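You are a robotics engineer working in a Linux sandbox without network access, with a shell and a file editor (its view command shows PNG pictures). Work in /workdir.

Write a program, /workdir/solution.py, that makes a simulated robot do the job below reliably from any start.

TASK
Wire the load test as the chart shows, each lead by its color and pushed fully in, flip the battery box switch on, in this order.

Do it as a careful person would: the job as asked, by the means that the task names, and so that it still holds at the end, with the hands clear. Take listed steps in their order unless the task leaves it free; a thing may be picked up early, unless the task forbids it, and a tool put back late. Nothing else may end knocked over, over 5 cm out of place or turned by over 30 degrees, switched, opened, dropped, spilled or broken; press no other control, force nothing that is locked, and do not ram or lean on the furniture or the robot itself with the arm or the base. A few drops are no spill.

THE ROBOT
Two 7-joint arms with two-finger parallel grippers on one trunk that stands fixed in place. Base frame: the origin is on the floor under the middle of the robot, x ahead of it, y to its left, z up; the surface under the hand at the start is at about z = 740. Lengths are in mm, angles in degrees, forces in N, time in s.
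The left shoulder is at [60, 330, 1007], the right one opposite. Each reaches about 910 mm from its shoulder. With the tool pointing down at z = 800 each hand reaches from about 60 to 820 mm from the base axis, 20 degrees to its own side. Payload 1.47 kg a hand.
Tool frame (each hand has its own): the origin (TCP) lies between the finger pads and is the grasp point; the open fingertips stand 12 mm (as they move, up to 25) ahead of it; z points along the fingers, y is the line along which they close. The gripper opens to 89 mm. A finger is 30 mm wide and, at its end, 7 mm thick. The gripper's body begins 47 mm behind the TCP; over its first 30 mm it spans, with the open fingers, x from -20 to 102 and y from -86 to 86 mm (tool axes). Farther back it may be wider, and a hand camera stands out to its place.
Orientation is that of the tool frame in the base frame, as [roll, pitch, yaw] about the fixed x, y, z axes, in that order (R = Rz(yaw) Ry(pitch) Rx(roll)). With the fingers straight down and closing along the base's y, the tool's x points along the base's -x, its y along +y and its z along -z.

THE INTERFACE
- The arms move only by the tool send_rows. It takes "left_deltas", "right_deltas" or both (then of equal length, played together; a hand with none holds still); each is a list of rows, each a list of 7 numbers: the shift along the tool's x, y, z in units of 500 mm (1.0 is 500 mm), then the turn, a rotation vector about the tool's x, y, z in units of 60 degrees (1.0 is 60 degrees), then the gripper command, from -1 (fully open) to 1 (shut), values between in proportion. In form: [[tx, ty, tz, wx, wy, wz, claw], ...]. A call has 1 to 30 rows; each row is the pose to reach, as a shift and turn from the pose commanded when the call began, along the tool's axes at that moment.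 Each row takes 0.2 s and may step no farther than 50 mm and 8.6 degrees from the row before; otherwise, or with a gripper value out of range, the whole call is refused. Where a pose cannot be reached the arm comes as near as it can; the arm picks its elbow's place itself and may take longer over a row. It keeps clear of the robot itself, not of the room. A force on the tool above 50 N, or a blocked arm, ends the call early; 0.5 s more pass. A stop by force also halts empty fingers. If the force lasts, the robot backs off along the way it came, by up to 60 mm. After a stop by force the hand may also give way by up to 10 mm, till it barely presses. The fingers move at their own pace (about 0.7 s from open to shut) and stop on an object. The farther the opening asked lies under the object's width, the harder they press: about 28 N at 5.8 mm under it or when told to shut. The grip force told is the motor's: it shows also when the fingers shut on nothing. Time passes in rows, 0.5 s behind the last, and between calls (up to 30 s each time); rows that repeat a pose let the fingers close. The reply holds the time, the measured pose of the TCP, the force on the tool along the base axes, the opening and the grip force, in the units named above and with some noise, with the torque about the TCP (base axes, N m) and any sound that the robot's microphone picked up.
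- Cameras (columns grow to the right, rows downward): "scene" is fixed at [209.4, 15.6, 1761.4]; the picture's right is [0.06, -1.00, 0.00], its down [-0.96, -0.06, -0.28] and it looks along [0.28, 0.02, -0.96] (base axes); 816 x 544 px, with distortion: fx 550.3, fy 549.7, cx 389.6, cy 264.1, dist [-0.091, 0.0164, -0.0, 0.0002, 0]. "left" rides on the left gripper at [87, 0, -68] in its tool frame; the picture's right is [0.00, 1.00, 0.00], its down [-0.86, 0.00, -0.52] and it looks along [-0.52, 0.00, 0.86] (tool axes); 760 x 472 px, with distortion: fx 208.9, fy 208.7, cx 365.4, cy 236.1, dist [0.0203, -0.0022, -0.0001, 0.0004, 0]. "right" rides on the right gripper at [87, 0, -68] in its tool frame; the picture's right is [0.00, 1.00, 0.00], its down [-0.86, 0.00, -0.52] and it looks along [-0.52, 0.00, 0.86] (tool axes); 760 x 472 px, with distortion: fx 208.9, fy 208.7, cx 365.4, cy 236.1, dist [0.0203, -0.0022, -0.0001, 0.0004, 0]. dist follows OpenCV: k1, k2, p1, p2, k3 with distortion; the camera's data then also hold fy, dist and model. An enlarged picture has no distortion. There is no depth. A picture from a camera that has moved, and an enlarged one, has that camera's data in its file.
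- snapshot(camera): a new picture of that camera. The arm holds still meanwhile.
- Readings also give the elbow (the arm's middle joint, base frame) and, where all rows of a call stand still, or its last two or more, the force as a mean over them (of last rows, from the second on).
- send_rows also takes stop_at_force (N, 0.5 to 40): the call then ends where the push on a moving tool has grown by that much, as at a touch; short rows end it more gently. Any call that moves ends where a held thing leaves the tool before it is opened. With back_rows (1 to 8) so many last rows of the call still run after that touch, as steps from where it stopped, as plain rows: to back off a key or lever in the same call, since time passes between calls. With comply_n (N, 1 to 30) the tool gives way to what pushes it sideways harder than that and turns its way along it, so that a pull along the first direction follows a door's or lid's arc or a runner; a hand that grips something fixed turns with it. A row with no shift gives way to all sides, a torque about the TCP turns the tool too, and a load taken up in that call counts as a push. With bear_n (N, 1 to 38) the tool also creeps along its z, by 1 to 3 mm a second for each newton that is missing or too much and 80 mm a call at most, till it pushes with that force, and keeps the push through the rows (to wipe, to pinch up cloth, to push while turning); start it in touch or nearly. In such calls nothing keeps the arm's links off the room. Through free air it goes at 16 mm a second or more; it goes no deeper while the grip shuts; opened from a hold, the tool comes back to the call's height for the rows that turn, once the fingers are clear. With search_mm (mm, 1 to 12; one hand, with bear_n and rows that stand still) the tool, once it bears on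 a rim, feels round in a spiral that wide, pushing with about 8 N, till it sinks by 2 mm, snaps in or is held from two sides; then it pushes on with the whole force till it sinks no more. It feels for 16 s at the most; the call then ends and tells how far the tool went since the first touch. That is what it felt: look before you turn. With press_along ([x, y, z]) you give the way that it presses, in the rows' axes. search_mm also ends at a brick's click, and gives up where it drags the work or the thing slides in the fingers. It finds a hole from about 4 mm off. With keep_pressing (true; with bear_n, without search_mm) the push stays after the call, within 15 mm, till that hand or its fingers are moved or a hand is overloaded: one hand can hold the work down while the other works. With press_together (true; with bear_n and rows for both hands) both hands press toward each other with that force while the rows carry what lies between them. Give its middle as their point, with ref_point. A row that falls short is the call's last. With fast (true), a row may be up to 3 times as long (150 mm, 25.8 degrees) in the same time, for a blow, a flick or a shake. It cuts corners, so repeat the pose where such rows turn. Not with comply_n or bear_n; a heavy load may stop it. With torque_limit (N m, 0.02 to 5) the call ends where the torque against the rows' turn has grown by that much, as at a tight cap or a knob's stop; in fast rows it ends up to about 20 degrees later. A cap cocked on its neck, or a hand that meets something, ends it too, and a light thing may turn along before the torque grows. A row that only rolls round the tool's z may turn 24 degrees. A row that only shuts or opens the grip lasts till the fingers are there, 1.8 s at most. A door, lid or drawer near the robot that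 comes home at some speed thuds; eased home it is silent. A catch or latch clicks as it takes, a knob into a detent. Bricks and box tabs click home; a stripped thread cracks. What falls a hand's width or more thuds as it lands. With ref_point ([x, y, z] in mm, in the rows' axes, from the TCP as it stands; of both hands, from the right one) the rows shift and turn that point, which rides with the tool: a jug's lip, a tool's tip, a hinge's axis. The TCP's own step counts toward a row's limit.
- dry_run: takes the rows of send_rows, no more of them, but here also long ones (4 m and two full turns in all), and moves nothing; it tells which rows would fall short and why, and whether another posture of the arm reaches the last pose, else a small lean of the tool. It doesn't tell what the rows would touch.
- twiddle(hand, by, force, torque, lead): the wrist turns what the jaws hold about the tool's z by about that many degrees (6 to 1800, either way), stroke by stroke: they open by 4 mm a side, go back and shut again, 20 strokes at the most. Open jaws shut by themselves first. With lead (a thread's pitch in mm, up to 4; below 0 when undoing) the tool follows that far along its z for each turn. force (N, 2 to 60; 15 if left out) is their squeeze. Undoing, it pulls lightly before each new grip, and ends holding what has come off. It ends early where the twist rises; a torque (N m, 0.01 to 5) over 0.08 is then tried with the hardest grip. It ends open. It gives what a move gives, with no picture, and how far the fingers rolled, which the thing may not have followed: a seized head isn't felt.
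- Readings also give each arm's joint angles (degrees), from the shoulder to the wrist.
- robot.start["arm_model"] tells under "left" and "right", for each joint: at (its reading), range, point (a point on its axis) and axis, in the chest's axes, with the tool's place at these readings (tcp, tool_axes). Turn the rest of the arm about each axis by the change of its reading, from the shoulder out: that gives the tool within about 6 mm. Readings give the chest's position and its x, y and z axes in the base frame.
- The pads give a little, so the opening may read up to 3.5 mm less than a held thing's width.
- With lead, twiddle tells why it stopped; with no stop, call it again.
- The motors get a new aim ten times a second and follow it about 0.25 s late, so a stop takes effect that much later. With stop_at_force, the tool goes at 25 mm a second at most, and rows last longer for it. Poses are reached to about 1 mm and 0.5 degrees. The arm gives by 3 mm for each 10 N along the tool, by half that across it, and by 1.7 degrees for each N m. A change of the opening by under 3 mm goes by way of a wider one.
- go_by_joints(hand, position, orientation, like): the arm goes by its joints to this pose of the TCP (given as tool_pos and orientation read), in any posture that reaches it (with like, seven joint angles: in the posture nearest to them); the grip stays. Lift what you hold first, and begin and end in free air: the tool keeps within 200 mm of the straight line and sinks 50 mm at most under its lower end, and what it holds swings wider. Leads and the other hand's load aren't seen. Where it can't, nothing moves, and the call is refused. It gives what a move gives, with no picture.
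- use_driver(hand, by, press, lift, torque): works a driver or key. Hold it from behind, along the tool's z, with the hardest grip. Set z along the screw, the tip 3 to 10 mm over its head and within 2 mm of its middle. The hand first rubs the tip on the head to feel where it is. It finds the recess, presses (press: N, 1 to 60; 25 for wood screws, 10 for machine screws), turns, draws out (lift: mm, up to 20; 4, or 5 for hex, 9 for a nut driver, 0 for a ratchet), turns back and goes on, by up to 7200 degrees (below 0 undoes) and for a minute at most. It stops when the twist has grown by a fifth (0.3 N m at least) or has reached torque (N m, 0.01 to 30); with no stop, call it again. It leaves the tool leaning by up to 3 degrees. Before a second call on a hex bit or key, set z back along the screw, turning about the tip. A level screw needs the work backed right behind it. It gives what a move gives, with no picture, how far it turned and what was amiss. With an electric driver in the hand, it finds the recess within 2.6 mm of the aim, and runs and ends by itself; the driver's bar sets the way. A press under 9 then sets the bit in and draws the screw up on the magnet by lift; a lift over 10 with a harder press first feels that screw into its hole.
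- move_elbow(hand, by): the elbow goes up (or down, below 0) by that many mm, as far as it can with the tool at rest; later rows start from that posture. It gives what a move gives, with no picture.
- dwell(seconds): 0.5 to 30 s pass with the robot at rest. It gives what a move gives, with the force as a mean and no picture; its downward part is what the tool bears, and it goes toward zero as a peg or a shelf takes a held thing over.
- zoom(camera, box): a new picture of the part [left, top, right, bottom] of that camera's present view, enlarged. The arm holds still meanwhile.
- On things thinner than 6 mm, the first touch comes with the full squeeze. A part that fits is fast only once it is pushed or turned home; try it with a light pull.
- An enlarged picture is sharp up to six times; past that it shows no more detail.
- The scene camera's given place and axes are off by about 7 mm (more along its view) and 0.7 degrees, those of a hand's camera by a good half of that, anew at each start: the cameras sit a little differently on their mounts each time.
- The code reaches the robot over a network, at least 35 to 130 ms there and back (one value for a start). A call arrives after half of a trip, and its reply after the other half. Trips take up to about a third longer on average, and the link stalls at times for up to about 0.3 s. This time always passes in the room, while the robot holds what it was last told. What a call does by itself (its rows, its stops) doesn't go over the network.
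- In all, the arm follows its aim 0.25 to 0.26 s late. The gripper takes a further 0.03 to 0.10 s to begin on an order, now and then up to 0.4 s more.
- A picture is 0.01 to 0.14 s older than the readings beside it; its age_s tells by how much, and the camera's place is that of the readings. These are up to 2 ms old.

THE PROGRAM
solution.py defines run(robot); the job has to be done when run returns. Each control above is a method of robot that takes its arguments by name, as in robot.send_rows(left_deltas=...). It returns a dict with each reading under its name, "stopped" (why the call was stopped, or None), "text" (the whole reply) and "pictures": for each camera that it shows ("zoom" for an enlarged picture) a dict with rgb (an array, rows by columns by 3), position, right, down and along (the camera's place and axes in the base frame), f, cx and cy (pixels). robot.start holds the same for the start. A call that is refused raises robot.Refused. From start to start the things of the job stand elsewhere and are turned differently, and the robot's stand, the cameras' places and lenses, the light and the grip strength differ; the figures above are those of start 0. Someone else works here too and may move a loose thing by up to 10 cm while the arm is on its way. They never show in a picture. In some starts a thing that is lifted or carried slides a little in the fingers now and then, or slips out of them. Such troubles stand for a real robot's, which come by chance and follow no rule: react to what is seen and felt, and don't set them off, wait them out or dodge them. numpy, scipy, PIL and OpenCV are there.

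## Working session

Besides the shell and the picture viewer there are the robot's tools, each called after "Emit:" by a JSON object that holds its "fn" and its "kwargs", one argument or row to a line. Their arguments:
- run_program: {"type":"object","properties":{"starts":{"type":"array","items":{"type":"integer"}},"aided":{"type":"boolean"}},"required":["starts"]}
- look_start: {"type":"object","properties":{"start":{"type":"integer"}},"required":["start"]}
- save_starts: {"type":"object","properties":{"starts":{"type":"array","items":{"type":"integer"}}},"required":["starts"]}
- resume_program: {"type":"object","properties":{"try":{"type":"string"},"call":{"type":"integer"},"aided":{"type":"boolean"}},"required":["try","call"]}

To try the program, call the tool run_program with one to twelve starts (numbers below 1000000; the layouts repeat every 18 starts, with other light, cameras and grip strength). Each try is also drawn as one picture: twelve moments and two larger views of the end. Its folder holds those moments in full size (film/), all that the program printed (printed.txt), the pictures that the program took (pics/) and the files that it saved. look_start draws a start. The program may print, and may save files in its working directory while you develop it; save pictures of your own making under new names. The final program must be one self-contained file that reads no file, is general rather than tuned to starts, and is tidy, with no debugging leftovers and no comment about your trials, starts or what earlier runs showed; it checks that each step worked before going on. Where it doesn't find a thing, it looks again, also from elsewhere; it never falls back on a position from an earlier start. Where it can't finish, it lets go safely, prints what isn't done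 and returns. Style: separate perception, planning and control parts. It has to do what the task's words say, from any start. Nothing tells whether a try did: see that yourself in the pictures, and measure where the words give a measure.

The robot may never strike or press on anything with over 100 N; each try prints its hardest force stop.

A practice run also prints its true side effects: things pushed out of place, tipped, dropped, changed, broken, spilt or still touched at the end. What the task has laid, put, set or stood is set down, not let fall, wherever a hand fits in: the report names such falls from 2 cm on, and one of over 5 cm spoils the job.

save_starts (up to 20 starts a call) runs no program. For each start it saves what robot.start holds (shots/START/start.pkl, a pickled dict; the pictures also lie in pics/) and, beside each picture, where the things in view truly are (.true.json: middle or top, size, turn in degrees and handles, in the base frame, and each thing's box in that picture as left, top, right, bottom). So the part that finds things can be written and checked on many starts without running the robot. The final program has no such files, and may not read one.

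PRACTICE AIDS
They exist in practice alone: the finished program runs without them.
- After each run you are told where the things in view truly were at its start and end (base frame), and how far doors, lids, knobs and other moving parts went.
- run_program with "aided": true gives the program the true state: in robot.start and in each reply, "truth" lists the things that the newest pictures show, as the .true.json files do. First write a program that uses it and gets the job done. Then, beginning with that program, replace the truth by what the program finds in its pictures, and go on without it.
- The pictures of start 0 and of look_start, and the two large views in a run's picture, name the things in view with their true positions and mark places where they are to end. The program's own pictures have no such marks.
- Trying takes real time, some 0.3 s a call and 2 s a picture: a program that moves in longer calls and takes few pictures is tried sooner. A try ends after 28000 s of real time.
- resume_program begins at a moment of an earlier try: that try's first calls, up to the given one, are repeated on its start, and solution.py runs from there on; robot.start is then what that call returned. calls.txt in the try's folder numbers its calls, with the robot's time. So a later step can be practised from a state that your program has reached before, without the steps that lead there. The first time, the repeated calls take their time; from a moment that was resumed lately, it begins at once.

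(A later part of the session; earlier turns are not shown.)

```bash
cd /workdir && cat src/20_arm.py src/21_plan.py
```

```text
# ======================================================================================
# 3. Planning
# ======================================================================================

class Arm:
    """An arm's kinematics, to foresee where the joints go as the tool moves."""

    ELBOW_OUT = np.array([-50.0, 52.0, 80.0, 115.0, -60.0, 62.0, -125.0])

    def __init__(self, model, chest, chest_axes):
        chest, chest_axes = np.asarray(chest, float), np.asarray(chest_axes, float)
        self.rest, self.limits = np.array(model["at"], float), np.array(model["range"], float)
        self.points = chest + np.array(model["point"]) @ chest_axes
        self.axes = np.array(model["axis"]) @ chest_axes
        self.tool = (chest + np.array(model["tcp"]) @ chest_axes, (np.array(model["tool_axes"]) @ chest_axes).T)

    def chain(self, joints):
        """The tool's pose, and a point and the axis of each joint."""
        turn, shift, points, axes = np.eye(3), np.zeros(3), [], []
        for point, axis, change in zip(self.points, self.axes, joints - self.rest):
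            points.append(turn @ point + shift)
            axes.append(turn @ axis)
            own = turn_matrix(axis * change)
            shift, turn = shift + turn @ (point - own @ point), turn @ own
        return (turn @ self.tool[0] + shift, turn @ self.tool[1]), np.array(points), np.array(axes)

    def _toward(self, joints, goal):
        """The least change of the free joints that brings the tool toward a pose."""
        pose, points, axes = self.chain(joints)
        rates = np.vstack([np.radians(np.cross(axes, pose[0] - points)).T, 5 * axes.T])
        miss = np.concatenate([goal[0] - pose[0], 5 * turn_vector(goal[1] @ pose[1].T)])
        low, high = self.limits.T + np.array([[2.0], [-2.0]])
        for _ in range(2):
            moved = joints + rates.T @ np.linalg.solve(rates @ rates.T + 0.05 * np.eye(6), miss)
            stuck = ((moved < low) & (joints <= low)) | ((moved > high) & (joints >= high))
            if not stuck.any():
                break
            rates = rates * ~stuck
        return np.clip(moved, low, high), norm(miss)

    def follow(self, joints, poses):
        """The joints after straight moves through the poses; None where the arm can't follow."""
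        for goal in poses:
            for pose in between(self.chain(joints)[0], goal, 40.0, 10.0) + [goal] * 3:
                joints, miss = self._toward(joints, pose)
            if miss > 1.0 or joints[3] < 32.0:
                return None
        return joints


@dataclass(eq=False)
class Grasp:
    """A hold on a plug, or on the cable behind it; along tells where, from the plug's middle."""
    plug: Plug
    along: float
    place: np.ndarray
    yaw: float
    opening: float
    tilt: float

    @property
    def on_cable(self):
        return self.along < PLUG_TAIL

    @property
    def pose(self):
        axes = tool_axes(self.yaw, self.tilt)
        place = self.place - axes[:, 2] * (FINGER_REACH - 4.0)
        return place + UP * max(0.0, TABLE - lowest_point((place, axes))), axes

    def carrying(self, goal):
        """The tool's pose that brings the plug to a goal."""
        turn = turn_matrix(UP * wrap(goal.yaw - self.plug.yaw))
        return goal.centre + turn @ (self.pose[0] - self.plug.centre), turn @ self.pose[1]


@dataclass
class Move:
    """A plug goes into a socket or, with none named, to a better place on the table."""
    hand: str
    grasp: Grasp
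    goal: Plug
    lift: float
    socket: tuple = None


def lowest_point(pose):
    """The height of the lower corner of the fingertips."""
    place, axes = pose
    return place[2] + FINGER_REACH * axes[2, 2] - FINGER_WIDTH / 2 * abs(axes[2, 0])


def gripper_points(pose, opening):
    """Points on the underside of the gripper and of its camera."""
    flanks = [(x, side * (opening / 2 + out), FINGER_REACH - rise) for x in (-17, 0, 17) for side in (-1, 0, 1)
              for out, rise in ((8, 0), (18, 42), (36, 54), (54, 68), (60, 90))]
    camera = [(x, y, -50) for x in (70, 110) for y in (-22, 22)]
    return pose[0] + np.array(flanks + camera) @ pose[1].T


def seated_plug(boxes, colour, socket, out=0.0):
    """The plug as it sits in a socket, or this far out of it."""
    box = boxes[socket[0]]
    return Plug(colour, box.socket(socket[1]) - box.inward * (PLUG_FRONT + out), box.yaw)


def distance_to_patch(points, place, yaw, half_length, half_width):
    """How far each point lies from a rectangle, as seen from above."""
    offsets = points - place
    along, across = np.abs(offsets @ heading(yaw)) - half_length, np.abs(offsets @ heading(yaw + 90)) - half_width
    return np.hypot(along.clip(0), across.clip(0)) + np.maximum(along, across).clip(None, 0)


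class Planner:
    """Chooses the next move, so that no lead comes to lie on a plug that is still to be taken."""

    def __init__(self, boxes, relief, loose, wired, reaches, history):
        self.boxes, self.relief, self.loose, self.wired = boxes, relief, loose, wired
        self.reaches, self.history = reaches, history
        self.clouds = {colour: relief.cloud(colour) for colour in CHART}
        for plug in loose + [seated_plug(boxes, COLOUR_OF[socket], socket) for socket in wired]:
            along = np.arange(PLUG_TAIL, PIN_TIP + 1, 2)
            flank = np.outer(np.where(along > PLUG_FRONT, 2, np.interp(along, *PLUG_PROFILE)), heading(plug.yaw + 90))
            self.clouds[plug.colour] = np.concatenate([self.clouds[plug.colour], plug.at(along) + flank,
                                                       plug.at(along) - flank])
        self.loops = {colour: self._loop(colour) for colour in CHART}
        self.tracks = {plug: relief.trace(plug, 190) for plug in loose}
        self.grasps = {plug: self._grasps(plug) for plug in loose}

    # -- What lies in the way

    def _loop(self, colour):
        """The line that a lead will take once both its plugs are in."""
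        left, right = (seated_plug(self.boxes, colour, socket) for socket in CHART[colour])
        part = np.linspace(0, 1, 40)[:, None]
        weights = np.hstack([(1 - part) ** 3, 3 * part * (1 - part) ** 2, 3 * part ** 2 * (1 - part), part ** 3])
        for bulge in range(60, 260, 4):
            bow = weights @ [left.at(PLUG_TAIL), left.at(PLUG_TAIL - bulge), right.at(PLUG_TAIL - bulge), right.at(PLUG_TAIL)]
            if norm(np.diff(bow, axis=0)).sum() > CABLE_LENGTH - 12:
                break
        return np.float32([point[:2] for point in (left.at(PLUG_FRONT), *bow, right.at(PLUG_FRONT))])

    def covers(self, colour, plug, margin=0.0):
        """Whether a lead, once wired, would lie round a plug or too close to it."""
        return any(cv2.pointPolygonTest(self.loops[colour], tuple(plug.at(along)[:2]), True) > -gap - margin
                   for along, gap in ((-20.0, 19), (0.0, 19), (PIN_TIP, 2)))

    def obstacles(self, plug, own_length=40.0):
        """Points on all leads, but for this plug and so much of the cable behind it."""
        own = np.array([*plug.at(np.arange(PLUG_TAIL - 8, PIN_TIP, 3))]
                       + [place for place, _ in self.tracks[plug][:int(own_length / 4)]])
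        cloud = self.clouds[plug.colour]
        rest = cloud[norm(cloud[:, None, :2] - own[None, :, :2]).min(axis=1) > 9.5]
        return np.concatenate([rest, [[0.0, 0.0, TABLE]]] + [self.clouds[c] for c in CHART if c != plug.colour])

    def has_headroom(self, pose, opening):
        """Whether the gripper stays clear of the boxes and of the other things on the table."""
        points = gripper_points(pose, opening)
        if np.any(self.relief.at(self.relief.clutter, points) & (points[:, 2] < TABLE + CLUTTER_HEIGHT)):
            return False
        return all(distance_to_patch(points, box.middle + 50 * box.inward, box.yaw, 50, BOX_WIDTH[name] / 2).min() > 4
                   for name, box in self.boxes.items())

    # -- Holds

    def _grasps(self, plug):
        """The holds for which the fingers have room, the best first."""
        holds = [Grasp(plug, along, plug.at(along), plug.yaw, opening, TOOL_TILT + np.clip(plug.pitch, -8, 0))
                 for along in np.arange(-23.0, 18.0, 3) for opening in (18.0, 14.5)]
        holds += [Grasp(plug, PLUG_TAIL - 4 * (index + 1), place, yaw, 11.0, 0.0)
                  for index, (place, yaw) in enumerate(self.tracks[plug]) if index >= 3 and index % 2]
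        rated, obstacles = [], self.obstacles(plug)
        for hold in holds:
            if hold.on_cable:
                obstacles = self.obstacles(plug, PLUG_TAIL - hold.along + 36)
            rise = (obstacles[:, 2] - hold.place[2]).clip(0)
            free = distance_to_patch(obstacles - np.outer(rise, -hold.pose[1][:, 2]), hold.place, hold.yaw,
                                     FINGER_WIDTH / 2, hold.opening / 2 + 7 + 0.12 * rise)
            free = free[obstacles[:, 2] > min(hold.place[2] - 13, TABLE + 20) - 0.1].min(initial=99)
            if free > 1.0 and self.has_headroom(hold.pose, hold.opening) and self.history.allows(hold):
                rated.append((0.25 * abs(hold.along + 8) - min(free, 4) - 0.6 * (hold.opening > 15), hold))
        return [hold for _, hold in sorted(rated, key=lambda pair: pair[0])]

    def firm_grasps(self, plug):
        """The holds that leave the pin's end of the plug free and will stand the push."""
        return [hold for hold in self.grasps[plug] if -18 < hold.along <= -5 and plug.centre[2] < TABLE + 10]

    # -- The order of the work

    def pairs(self, colour):
        """A lead's loose plugs with their sockets, the one to be taken first in front; the legs don't cross."""
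        plugs = sorted((plug for plug in self.loose if plug.colour == colour), key=lambda plug: -plug.at(-40.0)[1])
        sockets = [socket for socket in CHART[colour] if socket not in self.wired]
        pairs = list(zip(plugs, sockets))
        if len(pairs) < 2:
            return pairs
        sideways = [self.boxes[name].socket(label)[1] for name, label in sockets]
        free = [k for k, side in ((0, 1), (1, -1)) if side * (sideways[k] - plugs[1 - k].centre[1]) > 25]
        return [pairs[k] for k in sorted(free or (0, 1), key=lambda k: abs(sideways[k] - plugs[k].centre[1]))]

    def orders(self):
        """The best order of the leads for each lead that could come next, the best first."""
        colours = [colour for colour in CHART if self.pairs(colour)]
        covered = {(colour, plug): self.covers(colour, plug) for colour in colours for plug in self.loose}
        start = {colour: 2.5 * (not self.firm_grasps(self.pairs(colour)[0][0]))
                 + 1.2 * sum(not self.firm_grasps(plug) for plug in self.loose if plug.colour == colour)
                 - 5 * any(socket in self.wired for socket in CHART[colour]) for colour in colours}

        def cost(order):
            in_the_way = sum(any(covered[colour, plug] for colour in order[:order.index(plug.colour)])
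                             for plug in self.loose)
            return start[order[0]] + in_the_way

        best = {}
        for order in sorted(permutations(colours), key=cost) if colours else ():
            best.setdefault(order[0], order)
        return list(best.values())

    # -- Moves

    def _hands(self, grasp, goal):
        """The hands that can do a move, the handier first."""
        lean = (grasp.place[1] + goal.centre[1]) / 2 + 2 * wrap(grasp.yaw)
        taking, leaving = grasp.pose, grasp.carrying(goal)
        way = [(taking[0] + UP * 120, taking[1]), taking, (leaving[0] + 12 * goal.axis, leaving[1])]
        return (name for name in sorted(SIDE, key=lambda name: -SIDE[name] * lean) if self.reaches(name, way))

    def _lift(self, obstacles, start, end):
        """How high the fingertips must be to pass over all that lies between two places."""
        near = distance_to_patch(obstacles, (start + end) / 2, yaw_of(end - start), norm((end - start)[:2]) / 2, 19) < 0
        return obstacles[near, 2].max(initial=TABLE) - TABLE + 8

    def insertions(self, plug, socket):
        goal = seated_plug(self.boxes, plug.colour, socket)
        for grasp in self.firm_grasps(plug)[:1]:
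            lift = self._lift(self.obstacles(plug, 190), grasp.place, goal.at(-GATE))
            for hand in self._hands(grasp, goal):
                yield Move(hand, grasp, goal, float(np.clip(lift, SOCKET_HEIGHT, 60)), socket)

    def _spots(self, plug, earlier):
        """Free places for a plug, with a cost for each; the loops of the earlier leads should miss them."""
        relief, obstacles = self.relief, self.obstacles(plug, 190)[::3]
        others = np.concatenate([self.clouds[colour] for colour in CHART if colour != plug.colour] + [obstacles[:1]])[::3]
        twins = [other for other in self.loose if other.colour == plug.colour and other is not plug]
        twins += [seated_plug(self.boxes, plug.colour, s) for s in CHART[plug.colour] if s in self.wired]
        done = [colour for colour in CHART if all(socket in self.wired for socket in CHART[colour])]
        face = min(box.middle[0] for box in self.boxes.values())
        for x, y in product(np.arange(relief.edge + EDGE_MARGIN, face - 70, 8), plug.centre[1] + np.arange(-160, 161, 8)):
            spot = Plug(plug.colour, np.array([x, y, TABLE + PLUG_RADIUS]), 0.0)
            if relief.at(relief.room, spot.centre) < 55 or any(self.covers(colour, spot, 5) for colour in earlier):
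                continue
            if any(norm(twin.at(PLUG_TAIL) - spot.at(PLUG_TAIL)) > CABLE_LENGTH - 90
                   or (twin in self.loose and (y - twin.centre[1]) * np.sign(plug.centre[1] - twin.centre[1]) < 36)
                   for twin in twins):
                continue
            free = distance_to_patch(others, spot.centre, 0.0, 28, 16).min()
            if free > 4:
                yield (abs(x - plug.centre[0]) + 1.5 * abs(y - plug.centre[1]) + 3 * max(0, 20 - free)
                       + 120 * any(self.covers(colour, spot) for colour in done)), spot

    def shifts(self, plug, earlier=()):
        """Moves that lay a plug, pointing ahead, where it can be taken later."""
        obstacles = self.obstacles(plug, 190)
        over = obstacles[distance_to_patch(obstacles, plug.at(-10.0), plug.yaw, 37, 3) < 0]
        pinned = np.sum(over[:, 2] > plug.centre[2] + 3) > 2
        spots = sorted(self._spots(plug, earlier), key=lambda pair: pair[0])
        for grasp in self.grasps[plug]:
            tries = 0
            for _, spot in spots:
                goal, shift = spot, spot.centre - plug.centre
                if grasp.on_cable:
                    goal = Plug(plug.colour, spot.centre, plug.yaw)
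                    limit = 100 if grasp.along > -70 else 35
                    if norm(shift) < 25 or abs(wrap(yaw_of(shift) - yaw_of(grasp.place - plug.centre))) > limit:
                        continue
                end = grasp.carrying(goal)
                lift = self._lift(obstacles, grasp.place, end[0] + end[1][:, 2] * FINGER_REACH)
                if (pinned or grasp.on_cable) and lift > 15 + grasp.place[2] - plug.centre[2]:
                    continue
                if self.has_headroom(end, grasp.opening):
                    for hand in self._hands(grasp, goal):
                        yield Move(hand, grasp, goal, lift if pinned or grasp.on_cable else max(lift, 18.0))
                    tries += 1
                    if tries > 5:
                        break

    def moves(self):
        """All moves that lead on, the best first."""
        orders = self.orders()
        for careful in (True, False):
            for order in orders:
                first = order[0]
                in_the_way = [plug for plug in self.loose if plug.colour != first and self.covers(first, plug)]
                for plug in in_the_way if careful else ():
                    if self.history.shifts[plug.colour] < 4:
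                        yield from self.shifts(plug, order[:order.index(plug.colour)])
                for plug, socket in self.pairs(first):
                    yield from self.insertions(plug, socket)
                for plug, _ in self.pairs(first):
                    if not careful or self.history.shifts[first] < 6:
                        yield from self.shifts(plug)


class History:
    """What has been tried, so that a hold that failed isn't tried over and over."""

    def __init__(self):
        self.failed = []
        self.shifts = dict.fromkeys(CHART, 0)

    def allows(self, grasp):
        return sum(norm(grasp.place - other.place) < 5 and norm(grasp.plug.centre - other.plug.centre) < 5
                   for other in self.failed) < 2
```

```bash
cd /workdir && cat src/30_hand.py src/31_eyes.py src/32_work.py src/39_run.py
```

```text
# ======================================================================================
# 4. Control
# ======================================================================================

class Setback(Exception):
    """A step did not work."""


class Hand:
    """One arm with its gripper and its camera."""

    def __init__(self, robot, name):
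        start = robot.start
        self.robot, self.name, self.reading = robot, name, start
        self.arm = Arm(start["arm_model"][name], start["chest position"], start["chest axes"])
        self.aim = self.pose
        self.opening = self.gap
        self.mount = np.zeros(6)
        self.heard = []
        self._first = (self.pose, View(start["pictures"][name]))

    def _read(self, key):
        return np.array(self.reading[f"{self.name}_{key}"], float)

    @property
    def pose(self):
        return self._read("tool_pos"), Rotation.from_euler("xyz", self._read("orientation"), degrees=True).as_matrix()

    @property
    def joints(self):
        return self._read("joint angles")

    @property
    def force(self):
        return self._read("mean force" if f"{self.name}_mean force" in self.reading else "wrist_force")

    @property
    def gap(self):
        return float(self._read("finger_gap"))

    @property
    def fingers(self):
        """The corners of a block round each finger."""
        place, axes = self.pose
        return [place + np.array([[x, side * (self.gap / 2 + y), z] for x in (-17, 17)
                                  for y, z in ((-1.5, 27), (9, 27), (-1.5, -20), (22, -20))]) @ axes.T for side in (-1, 1)]

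    def _take(self, reading):
        self.reading = reading
        self.heard += [line for line in reading["text"].split("\n") if line.startswith("heard")]

    def has_heard(self, sound):
        return any(sound in line for line in self.heard)

    def move(self, *poses, opening=None, stride=35.0, rest=0, **options):
        """Go straight through the poses, stride mm a row; tell why it stopped, if it did."""
        self.opening = self.opening if opening is None else opening
        claw = float(np.clip(1 - 2 * self.opening / FULL_GAP, -1, 1))
        way = []
        for start, end in zip((self.aim,) + poses, poses or (self.aim,)):
            way += between(start, end, stride)
        way += way[-1:] * rest
        for first in range(0, len(way), 30):
            place, axes = self.aim
            rows = [[*map(float, axes.T @ (p - place) / 500), *map(float, turn_vector(axes.T @ a) / 60), claw]
                    for p, a in way[first:first + 30]]
            self._take(self.robot.send_rows(**{f"{self.name}_deltas": rows}, **options))
            self.aim = way[first:first + 30][-1]
            if self.reading["stopped"] or "bear_n" in options:
                self.aim = self.pose
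                return self.reading["stopped"]
        return None

    def go(self, *poses, **options):
        """A move through free air."""
        stopped = self.move(*poses, **options)
        if stopped:
            raise Setback(f"the {self.name} hand was stopped: {stopped}")

    def shifted(self, shift):
        return self.aim[0] + shift, self.aim[1]

    def settle(self, *poses, **options):
        """A move through free air that ends at rest; later moves count from where it truly ends."""
        self.go(*poses, rest=2, **options)
        self.aim = self.pose

    def take_posture(self, pose):
        """Go to a pose in free air with the elbow out, far from the joints' limits."""
        joints = self.arm.follow(Arm.ELBOW_OUT, [pose])
        self.reading = self.robot.go_by_joints(
            hand=self.name, position=pose[0].tolist(), like=joints.tolist(),
            orientation=Rotation.from_matrix(pose[1]).as_euler("xyz", degrees=True).tolist())
        self.aim = pose if norm(pose[0] - self.pose[0]) < 5 else self.pose

    def snapshot(self):
        return View(self.robot.snapshot(camera=self.name)["pictures"][self.name], self.mount)

    def zoom(self, points):
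        """An enlarged picture that holds these points."""
        (place, axes), first = self._first
        pixels = View(first.picture, self.mount).pixels((points - self.pose[0]) @ self.pose[1] @ axes.T + place)
        frame = np.array(first.rgb.shape[1::-1], float)
        size = frame * np.clip((np.ptp(pixels, axis=0) / frame).max(), 1 / 6, 1.0)
        corner = np.clip((pixels.min(axis=0) + pixels.max(axis=0) - size) / 2, 0, frame - size)
        return self.zoom_box([int(round(edge)) for edge in (*corner, *(corner + size))])

    def zoom_box(self, box):
        return View(self.robot.zoom(camera=self.name, box=box)["pictures"]["zoom"], self.mount)


def viewing_pose(point, yaw, tilt, distance, sight=45.0):
    """The tool's pose from which its camera sees a point this far off, sight degrees off the tool's z."""
    axes = tool_axes(yaw, tilt)
    return point - axes @ (HAND_CAMERA + distance * heading(180, 90 - sight)), axes


class Lookout:
    """Carries the hand cameras round and keeps what they have found."""

    def __init__(self, robot, hands):
        self.robot, self.hands = robot, hands
        self.boxes, self.prints = {}, {}
        self.centre = None

    def park(self, hand):
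        """Take a hand out of the other one's way, and back into its usual posture."""
        pose = self.centre + [-150, 400 * SIDE[hand.name], 280], tool_axes(0, 0)
        clear = hand.shifted(UP * max(0.0, TABLE + 170 - hand.aim[0][2]))
        hand.go(clear, pose, opening=18, stride=45, rest=1)
        if np.abs(hand.joints - hand.arm.follow(Arm.ELBOW_OUT, [pose])).max() > 30:
            hand.take_posture(pose)

    def _sight(self, hand, guess, yaw, tilt, distance, margin=35):
        hand.settle(viewing_pose(guess.middle, guess.yaw + yaw, tilt, distance), opening=FULL_GAP)
        view = hand.zoom(guess.front(margin + 5))
        return view, find_box(view, guess, margin)

    def _search(self, hand, guesses):
        """Find a box near one of the guesses, from several sides if need be; tell how it was seen."""
        for (yaw, tilt, distance, margin), guess in product(
                ((0, 8, 290, 35), (18, 15, 300, 50), (-18, 15, 300, 50), (0, 20, 330, 90)), guesses):
            view, found = self._sight(hand, guess, yaw, tilt, distance, margin)
            if found:
                self.boxes[guess.name] = found[0]
                self.prints[guess.name] = print_on_front(view, found[0])[0]
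                return view.picture, guess.name, found[1]
        raise Setback(f"the {guesses[0].name} box was not found")

    def _battery_guesses(self):
        left = self.hands["left"]
        for place in ([380.0, 260.0, 1080.0], [420.0, 120.0, 1120.0], [420.0, 400.0, 1120.0]):
            left.settle((np.array(place), tool_axes(0, 10)))
            guesses = yellow_boxes(left.snapshot())
            if guesses:
                return guesses[:2]
        raise Setback("the battery box was not found")

    def find_boxes(self):
        """Find the four boxes, and from their sockets how each hand's camera sits."""
        for name, hand in self.hands.items():
            hand.take_posture((np.array([380.0, 260 * SIDE[name], 1080.0]), tool_axes(0, 10)))
        guesses = self._battery_guesses()
        self.centre = guesses[0].middle + [0, -220, -SOCKET_HEIGHT]
        self.park(self.hands["right"])
        names = list(SOCKETS)
        for hand, own in zip(self.hands.values(), (names[:3], names[2:])):
            sightings, side = [], SIDE[hand.name]
            for name in own:
                if name != "battery":
                    guesses = [self.boxes.get(name) or self.boxes[names[names.index(name) - 1]].neighbour(name)]
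                sightings.append(self._search(hand, guesses))
                for angle in ((30 * side, 15, 250), (-25 * side, 8, 230), (0, 8, 190)) if name == own[1] else ():
                    view, found = self._sight(hand, self.boxes[name], *angle)
                    sightings += [(view.picture, name, found[1])] if found else []
            hand.mount, fitted, rms = calibrate(sightings, self.boxes)
            print(hand.name, len(sightings), hand.mount, rms)
            self.boxes.update(fitted)
            for picture, name, _ in sightings[::-1]:
                self.prints[name] = print_on_front(View(picture, hand.mount), fitted[name])[0]
            self.park(hand)
        self.centre = np.mean([box.middle for box in self.boxes.values()], axis=0) - UP * SOCKET_HEIGHT

    def _follow_boxes(self, views):
        for name, box in self.boxes.items():
            nearest = sorted(views, key=lambda view: abs(view.place[1] - box.middle[1]))
            for margin, view in product((25.0, 110.0), nearest[:2]):
                found, match = follow_box(view, box, self.prints[name], margin, np.arange(-21, 22, 3))
                if match > 0.33:
                    self.boxes[name] = found
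                    break
            print("   box", name, found.middle, round(found.yaw, 1), round(match, 2))

    def survey(self, wired, offset=np.zeros(3)):
        """Look the table over from six places; give its relief and the loose plugs."""
        shots = []
        for name, hand in self.hands.items():
            for back, out, tilt in ((265, 300, 5), (265, 70, 5), (120, 170, -15)):
                axes = tool_axes(0, tilt)
                eye = self.centre + [-back, out * SIDE[name], 330] + offset
                hand.go((eye - axes @ HAND_CAMERA, axes), stride=45, rest=2)
                shots.append((hand.zoom_box([148, 0, 582, 270]), hand.fingers))
            self.park(hand)
        self._follow_boxes([view for view, _ in shots if view.place[0] < self.centre[0] - 190])
        solids = [box.bulk for box in self.boxes.values()]
        relief = Relief([LeadView(view, solids + fingers) for view, fingers in shots],
                        self.centre + [-380, -430, 0], self.centre + [40, 460, 0])
        seated = [seated_plug(self.boxes, COLOUR_OF[socket], socket) for socket in wired]
        return relief, [plug for colour, sockets in CHART.items() if set(sockets) - wired
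                        for plug in relief.plugs(colour, len(set(sockets) - wired), seated)]


class Handler:
    """Carries out one move with one hand."""

    GUARD = 2.5     # a lead that pulls harder than this has caught on something

    def __init__(self, hand, boxes, move):
        self.hand, self.boxes, self.move = hand, boxes, move
        self.grasp = move.grasp
        self.held = None

    def _guarded(self, *poses, stride=5.0, **options):
        self.hand.go(*poses, stride=stride, stop_at_force=self.GUARD, **options)

    def _between_fingers(self):
        place, axes = self.hand.pose
        return self.hand.zoom(place + np.array([[-18, 20, 24], [-18, -20, 24]]) @ axes.T)

    def _plug_in_hand(self):
        """Where the held plug should be now."""
        place, axes = self.hand.pose
        centre, axis = place + axes @ self.held[0], axes @ self.held[1]
        return Plug(self.grasp.plug.colour, centre, yaw_of(axis), float(np.degrees(np.arcsin(axis[2]))))

    def _hold(self, plug):
        place, axes = self.hand.pose
        self.held = axes.T @ (plug.centre - place), axes.T @ plug.axis

    def _bringing(self, goal, out=0.0, rise=0.0):
        """The tool's pose that has the held plug level, this far short of a goal and this much higher."""
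        tilt = np.degrees(np.arctan2(self.held[1][2], -self.held[1][0]))
        axes = tool_axes(goal.yaw, tilt)
        return goal.at(-out) + UP * rise - axes @ self.held[0], axes

    def approach(self):
        """Come to rest over the plug and look at it closely; it must still lie where it was seen."""
        hand, grasp = self.hand, self.grasp
        place, axes = grasp.pose
        hand.go((place + UP * 150, axes), (place + UP * 70, axes), opening=grasp.opening, rest=1)
        self._guarded((place + UP * 52, axes), rest=2)
        hand.aim = hand.pose
        view = LeadView(hand.zoom(grasp.plug.at(np.array([-45.0, 45.0]))),
                        hand.fingers + [box.bulk for box in self.boxes.values()])
        plug, borne_out = fit_plug([view], grasp.plug, (10, 10, 0.3, 20, 1))
        print("   close", plug.centre - grasp.plug.centre, round(wrap(plug.yaw - grasp.plug.yaw), 1), round(borne_out, 2))
        if grasp.on_cable:
            return
        if borne_out < 0.55 or norm(plug.centre - grasp.plug.centre) > 6 or abs(wrap(plug.yaw - grasp.yaw)) > 8:
            raise Setback(f"the {plug.colour} plug is no longer where it was seen")
        self.grasp = Grasp(plug, grasp.along, plug.at(grasp.along), plug.yaw, grasp.opening, grasp.tilt)

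    def take(self):
        """Lower the fingers round the plug, feel that nothing lies under them, and shut them."""
        hand, grasp = self.hand, self.grasp
        place, axes = grasp.pose
        if lowest_point(grasp.pose) > TABLE + 2.5:
            self._guarded(grasp.pose, rest=1)
        else:
            self._guarded((place + UP * 9, axes))
            hand.move((place - UP * 5, axes), stride=1.5, stop_at_force=self.GUARD)
            print("   touch", round(lowest_point(hand.pose) - TABLE, 1), hand.force)
            if lowest_point(hand.pose) > TABLE + 1.8:
                raise Setback("something lies under a finger")
            hand.go(hand.shifted(UP * (0.7 if grasp.on_cable else 1.2)))
        hand.go(opening=0, rest=1)
        print("   gap", hand.gap)
        if not (1.0 < hand.gap < 9.5 if grasp.on_cable else 8.5 < hand.gap < 12.5):
            raise Setback(f"the fingers shut to {hand.gap:.1f} mm")
        self._hold(Plug(grasp.plug.colour, grasp.plug.centre, grasp.plug.yaw if grasp.on_cable
                        else yaw_of(-hand.pose[1][:, 0]), grasp.plug.pitch))
        if self.move.socket:
            plug = held_plug(self._between_fingers(), self._plug_in_hand())
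            if plug is None or norm(plug.centre - grasp.plug.centre) > 4:
                raise Setback("the plug doesn't sit well in the fingers")
            self._hold(plug)

    def _carry(self, pose):
        """Lift the fingertips to the move's height and bring them over a pose."""
        start = self.hand.aim
        up, over = ((place + UP * (TABLE + self.move.lift - lowest_point((place, axes))), axes)
                    for place, axes in (start, pose))
        self._guarded(up if up[0][2] > start[0][2] else start, over, stride=20, rest=1)

    def lay(self):
        self._carry(self.grasp.carrying(self.move.goal))

    def line_up(self):
        """Bring the pin before its hole, and see both; give the plug's seat as this camera has it."""
        hand, seat = self.hand, self.move.goal
        self._carry(self._bringing(seat, GATE))
        self._guarded(self._bringing(seat, PIN_TIP - PLUG_FRONT + 12), rest=2)
        hand.aim = hand.pose
        view, expected = self._between_fingers(), self._plug_in_hand()
        plug = held_plug(view, expected)
        hole = find_socket(view, seat.at(PLUG_FRONT), heading(seat.yaw + 90))
        print("   line up", None if plug is None else plug.centre - expected.centre, None if hole is None else hole - seat.at(PLUG_FRONT), hand.gap)
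        if plug is None or norm(plug.centre - expected.centre) > 3.5:
            raise Setback("the plug has shifted in the fingers")
        if hole is None:
            raise Setback("the socket isn't where it was seen")
        self._hold(plug)
        return Plug(seat.colour, view.slide(hole, seat.centre) - seat.axis * PLUG_FRONT, seat.yaw)

    def push_home(self, seat):
        """Set the pin into the hole, feeling for it if need be, and push till the plug snaps in and bears."""
        hand, pin = self.hand, PIN_TIP - PLUG_FRONT

        def short():
            return (seat.centre - self._plug_in_hand().centre) @ seat.axis

        def push():
            return -hand.force @ seat.axis

        hand.heard.clear()
        hand.go(self._bringing(seat, pin + 3), stride=3)
        hand.go(hand.shifted(seat.axis * 7.5), stride=2, rest=2)
        print("   a", round(short(), 1), hand.force)
        if short() > pin - 2.2 and push() > 4:
            hand.move(rest=1, bear_n=10, search_mm=5, press_along=(hand.aim[1].T @ seat.axis).tolist())
            print("   s", round(short(), 1), hand.force, hand.reading["stopped"])
            if short() > pin - 2.2:
                raise Setback("the pin didn't find its hole")
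        step = short() + 3
        for _ in range(10):
            hand.go(hand.shifted(seat.axis * step), stride=2, rest=2, comply_n=3)
            print("   b", round(short(), 1), hand.force, hand.heard, hand.gap)
            if push() > (6 if hand.has_heard("snap") else 22):
                break
            step = 1.5 if hand.has_heard("snap") else 3.0
        if not hand.has_heard("snap"):
            raise Setback("the plug didn't snap in")

    def let_go(self):
        """Open the fingers and lift them off the plug."""
        hand = self.hand
        hand.move(opening=max(self.grasp.opening, 15.0))
        hand.move(hand.shifted(-hand.aim[1][:, 2] * 55), stride=12)
        self.held = None

    def set_down(self):
        """Put what is held on the table, clear of the boxes."""
        hand = self.hand
        place, axes = hand.aim
        face = min(box.middle[0] for box in self.boxes.values())
        if self.move.socket and lowest_point(hand.aim) > TABLE + 20 and place[0] > face - 110:
            hand.move(hand.shifted(-self.move.goal.axis * (place[0] - face + 110)), stride=5, stop_at_force=self.GUARD)
        hand.move(hand.shifted(UP * (TABLE + 1.2 - lowest_point(hand.aim))), stride=4, stop_at_force=self.GUARD)

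    def carry_out(self):
        try:
            self.approach()
            self.take()
            if self.move.socket:
                self.push_home(self.line_up())
                self.held = None
            else:
                self.lay()
        finally:
            if self.held is not None:
                self.set_down()
            self.let_go()


class Job:
    """The whole job, step by step."""

    def __init__(self, robot):
        self.robot = robot
        self.hands = {name: Hand(robot, name) for name in SIDE}
        self.lookout = Lookout(robot, self.hands)
        self.wired, self.history = set(), History()

    def _reaches(self, name, way):
        hand = self.hands[name]
        return hand.arm.follow(hand.joints, way) is not None

    def wire(self):
        idle = 0
        for _ in range(30):
            if len(self.wired) == len(COLOUR_OF):
                return
            relief, loose = self.lookout.survey(self.wired, heading(120 * idle) * 25 * (idle > 0))
            print("loose", [(p.colour, (p.centre - self.lookout.centre).round().tolist(), round(p.yaw), round(p.pitch), round(float(p.q), 2)) for p in loose])
            for plug in loose:
                if plug.centre[2] < TABLE + 9 and abs(plug.pitch) < 5:
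                    plug.centre[2], plug.pitch = TABLE + PLUG_RADIUS, 0.0
            planner = Planner(self.lookout.boxes, relief, loose, self.wired, self._reaches, self.history)
            move = next(planner.moves(), None)
            note(self, planner, move)
            if move is None:
                idle += 1
                if idle > 2:
                    return
                continue
            idle, hand = 0, self.hands[move.hand]
            try:
                Handler(hand, self.lookout.boxes, move).carry_out()
                if move.socket:
                    self.wired.add(move.socket)
                else:
                    self.history.shifts[move.goal.colour] += 1
            except Setback as setback:
                print(f"{move.goal.colour} lead: {setback}")
                self.history.failed.append(move.grasp)
            self.lookout.park(hand)

    def switch_on(self):
        hand, battery = self.hands["left"], self.lookout.boxes["battery"]
        guess = battery.middle + battery.inward * 25 + UP * (SWITCH_HEIGHT - SOCKET_HEIGHT)
        hand.settle(viewing_pose(guess, battery.yaw, -10, 200, 15), opening=0)
        corners = guess + np.array([[-35, -50, 0], [35, 50, 0]])
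        rocker = find_switch(hand.zoom(corners), battery)
        print("rocker", rocker, guess)
        axes = tool_axes(battery.yaw, 0)
        over = rocker - battery.leftward * 11 + UP * FINGER_REACH
        hand.settle((over + UP * 60, axes), (over + UP * 16, axes))
        for force in (1.5, 6, 1.5):
            hand.heard.clear()
            stopped = hand.move((over - UP * 6, axes), stride=1, stop_at_force=force)
            print("press", force, stopped, lowest_point(hand.pose), hand.force, hand.heard)
            hand.settle((over + UP * 16, axes))
        hand.settle(viewing_pose(guess, battery.yaw, -10, 200, 15))
        hand.zoom(corners)
        hand.settle(viewing_pose(guess, battery.yaw, 20, 250))
        hand.zoom(corners)
        self.lookout.park(hand)


def run(robot):
    job = Job(robot)
    job.lookout.find_boxes()
    job.wire()
    job.lookout.survey(job.wired)
    for name, box in job.lookout.boxes.items():
        hand = job.hands["left" if name in ("battery", "ammeter") else "right"]
        hand.settle(viewing_pose(box.middle - box.inward * 20, box.yaw, -15, 250, 20))
        hand.zoom(np.concatenate([box.front(25), box.front(25) - box.inward * 50]))
        if name in ("ammeter", "load"):
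            job.lookout.park(hand)
    job.switch_on()
```

```bash
cd /workdir && cat dev/wrap.py dev/lib.py dev/mont.py; ls runs/009_start18 runs/009_start18/film; ls runs/009_start18/pics | wc -l
```

```text
# ---- development recorder (not part of the final program)
import pickle as _pickle, time as _time
_run = run
class _Recorder:
    def __init__(s, robot):
        s._r = robot; s.start = robot.start; s.Refused = robot.Refused; s.log = [dict(call='start', kw={}, reply=s._slim(robot.start))]
    def _slim(s, r):
        d = {k: v for k, v in r.items() if k != 'pictures'}
        d['pictures'] = {c: {k: (cv2.imencode('.png', np.asarray(v), [cv2.IMWRITE_PNG_COMPRESSION, 1])[1] if k == 'rgb' else v) for k, v in p.items()} for c, p in r.get('pictures', {}).items()}
        return d
    def __getattr__(s, name):
        f = getattr(s._r, name)
        def call(**kw):
            r = f(**kw); s.log.append(dict(call=name, kw=kw, reply=s._slim(r))); return r
        return call
def print(*a):
    with open('out.txt', 'a') as f: f.write(' '.join(map(str, a)) + '\n')
def truth(c=''):
    T = next((e['reply']['truth'] for e in REC.log[::-1] if e['reply'].get('truth')), [])
    return [(t['name'].split()[0], t['centre'], t['yaw'] - 90, t['tilt']) for t in T if 'plug' in t['name'] and t['name'].startswith(c)]
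_COL=dict(red=(255,0,0),black=(0,0,0),yellow=(220,200,0),orange=(255,130,0),blue=(0,60,255))
_STATES=[]
def note(job, planner, move):
    R=planner.relief; im=np.full(R.points.shape,255,np.uint8); im[R.room<=0]=200
    for c in ['black','red','yellow','orange','blue']: im[(R.girth[c]>0.2)&(R.room>2)]=_COL[c]
    px=lambda p:tuple(int(round(v)) for v in ((np.asarray(p)[:2]-R.low[:2])/R.CELL)[::-1])
    for b in planner.boxes.values():
        for s,(lab,_) in zip(b.sockets,SOCKETS[b.name]): cv2.circle(im,px(s),3,_COL[COLOUR_OF[b.name,lab]],-1 if (b.name,lab) in job.wired else 1)
    for p in planner.loose: cv2.line(im,px(p.at(11.)),px(p.at(27.)),(0,170,0) if planner.firm_grasps(p) else (255,0,255),2)
    if move:
        g=move.grasp; cv2.polylines(im,[np.int32([px(g.place+heading(g.yaw)*a*15+heading(g.yaw+90)*b*(g.opening/2+7)) for a,b in((1,1),(1,-1),(-1,-1),(-1,1))])],True,(0,200,200),1)
        cv2.line(im,px(g.plug.centre),px(move.goal.centre),(0,200,200),1)
    im=im[::-1,::-1].copy(); cv2.putText(im,f"{len(_STATES)} {move.hand[0] if move else ''}",(3,20),0,0.7,(0,0,0),2)
    cv2.imwrite(f'map{len(_STATES):02d}.png',im[...,::-1])
    print('==',len(_STATES),'call',len(REC.log),'t',max(h.reading['t'] for h in job.hands.values()),planner.orders()[:1],move and (move.hand,move.goal.colour,move.socket,float(move.grasp.along),move.grasp.opening,(move.goal.centre-move.grasp.plug.centre).round(),float(move.lift)))
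    _STATES.append(dict(call=len(REC.log),wired=set(job.wired),boxes={n:(b.middle,b.yaw) for n,b in planner.boxes.items()},mounts={n:h.mount for n,h in job.hands.items()},joints={n:h.joints for n,h in job.hands.items()},centre=job.lookout.centre))
    _pickle.dump(_STATES,open('states.pkl','wb'))
def run(robot):
    global REC
    np.set_printoptions(precision=2, suppress=True, linewidth=200)
    REC = _Recorder(robot); t = _time.time(); c = _time.process_time()
    try: _run(REC)
    except Exception:
        import traceback; print(traceback.format_exc()); raise RuntimeError('see out.txt') from None
    finally:
        _pickle.dump(REC.log, open('log.pkl', 'wb')); print('real', round(_time.time() - t), 'cpu', round(_time.process_time() - c))
import glob, pickle, sys, os
sys.path.insert(0,'/workdir/dev')
from mont import mont
exec(''.join(open(f).read() for f in sorted(glob.glob('/workdir/src/*.py'))))
np.set_printoptions(precision=2,suppress=True,linewidth=200)
def load(run):
    return pickle.load(open(glob.glob(f'/workdir/runs/{run}/log.pkl')[0],'rb'))
def picture(e,c=None):
    p=dict(e['reply']['pictures'][c] if c else list(e['reply']['pictures'].values())[0]); p['rgb']=cv2.imdecode(p['rgb'],1); return p
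def pics(L): return [i for i,e in enumerate(L) if e['call'] in('zoom','snapshot')]
def cal(run): return pickle.load(open(f'/workdir/runs/{run}/cal.pkl','rb'))
def notes(r): return [l[:230] for l in r['text'].split('\n') if not l.startswith(('left_','right_','chest','t:','left joints','right joints'))]
def show(L,a,b,J=False):
    for i in range(a,min(b,len(L))):
        e=L[i]; r=e['reply']; k=e['kw']
        h='left' if 'left_deltas' in k else 'right' if 'right_deltas' in k else k.get('hand')
        if h: print(i,h[0],r['t'],len(k.get(h+'_deltas',[])),r[h+'_tool_pos'],r[h+'_orientation'],'F',r[h+'_wrist_force'],r[h+'_finger_gap'],r[h+'_joint angles'] if J else '',{a:b for a,b in k.items() if 'deltas' not in a and np.isscalar(b)},notes(r))
        else: print(i,e['call'],k)

import time
COL=dict(red=(255,0,0),black=(0,0,0),yellow=(220,200,0),orange=(255,130,0),blue=(0,60,255))
def body(b): return np.array([b.middle+b.inward*d+b.leftward*s*(BOX_WIDTH[b.name]/2+3)+UP*z for d in(-3,100) for s in(-1,1) for z in(-42,100)])
def pose(L,i,h):
    r=next(L[j]['reply'] for j in range(i,-1,-1) if h+'_tool_pos' in L[j]['reply'])
    return np.array(r[h+'_tool_pos']),Rotation.from_euler('xyz',r[h+'_orientation'],degrees=True).as_matrix(),r[h+'_finger_gap']
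def fingers(p,A,gap): return [p+np.array([[x,s*(gap/2+y),z] for x in(-17,17) for y,z in((-1,27),(9,27),(-1,-20),(22,-20))])@A.T for s in(-1,1)]
def tplugs(L,i): return [Plug(t['name'].split()[0],np.array(t['centre']),wrap(t['yaw']-90),90-t['tilt']) for t in L[i]['reply'].get('truth',[]) if 'plug' in t['name']]
def draw(R):
    im=np.full(R.points.shape,255,np.uint8); im[R.room<=0]=200; H=im.copy()
    for c in ['black','red','yellow','orange','blue']:
        k=R.girth[c]>0; im[k]=COL[c]; H[k]=cv2.applyColorMap(np.uint8(R.height[c]*4),cv2.COLORMAP_JET)[...,::-1][k]
    return [im[::-1,::-1].copy(),H[::-1,::-1].copy()]

def states(run): return pickle.load(open(f'/workdir/runs/{run}/states.pkl','rb'))
def survey_at(L,S):
    I=[i for i in pics(L) if i<S['call']][-NV:]
    boxes={n:Box(n,*b) for n,b in S['boxes'].items()}
    return I,boxes,[LeadView(View(picture(L[i]),S['mounts'][L[i]['kw']['camera']]),[b.bulk for b in boxes.values()]+fingers(*pose(L,i,L[i]['kw']['camera']))) for i in I]
NV=6
def maps(run,ks=None,cols=3):
    F=sorted(glob.glob(f'/workdir/runs/{run}/map*.png')); F=[F[k] for k in ks] if ks else F
    mont([cv2.imread(f)[...,::-1].copy() for f in F],'/workdir/tmp/m.png',cols,594,280)
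import sys,glob
from PIL import Image, ImageDraw
def mont(files,out,cols=2,w=760,h=473):
    rows=(len(files)+cols-1)//cols
    M=Image.new('RGB',(w*cols,h*rows))
    for i,f in enumerate(files):
        im=Image.open(f).convert('RGB') if isinstance(f,str) else Image.fromarray(f)
        s=min(w/im.width,h/im.height)
        if abs(s-1)>.01: im=im.resize((int(im.width*s),int(im.height*s)),Image.LANCZOS)
        if isinstance(f,str): ImageDraw.Draw(im).text((3,3),f.split('/')[-1],fill=(255,0,255))
        M.paste(im,((i%cols)*w,(i//cols)*h))
    M.save(out)
if __name__=='__main__':
    cols=int(sys.argv[1]); w=int(sys.argv[2])
    mont(sys.argv[3:],'/workdir/tmp/m.png',cols,w,int(w*473/760))
runs/009_start18:
calls.txt
film
film.png
log.pkl
map00.png
map01.png
map02.png
map03.png
map04.png
map05.png
map06.png
map07.png
map08.png
map09.png
map10.png
map11.png
map12.png
map13.png
map14.png
map15.png
map16.png
map17.png
map18.png
map19.png
map20.png
map21.png
out.txt
pics
printed.txt
solution.py
states.pkl

runs/009_start18/film:
00_0s.png
01_41s.png
02_84s.png
03_125s.png
04_187s.png
05_275s.png
06_383s.png
07_532s.png
08_730s.png
09_869s.png
10_1017s.png
11_1134s.png
386
```

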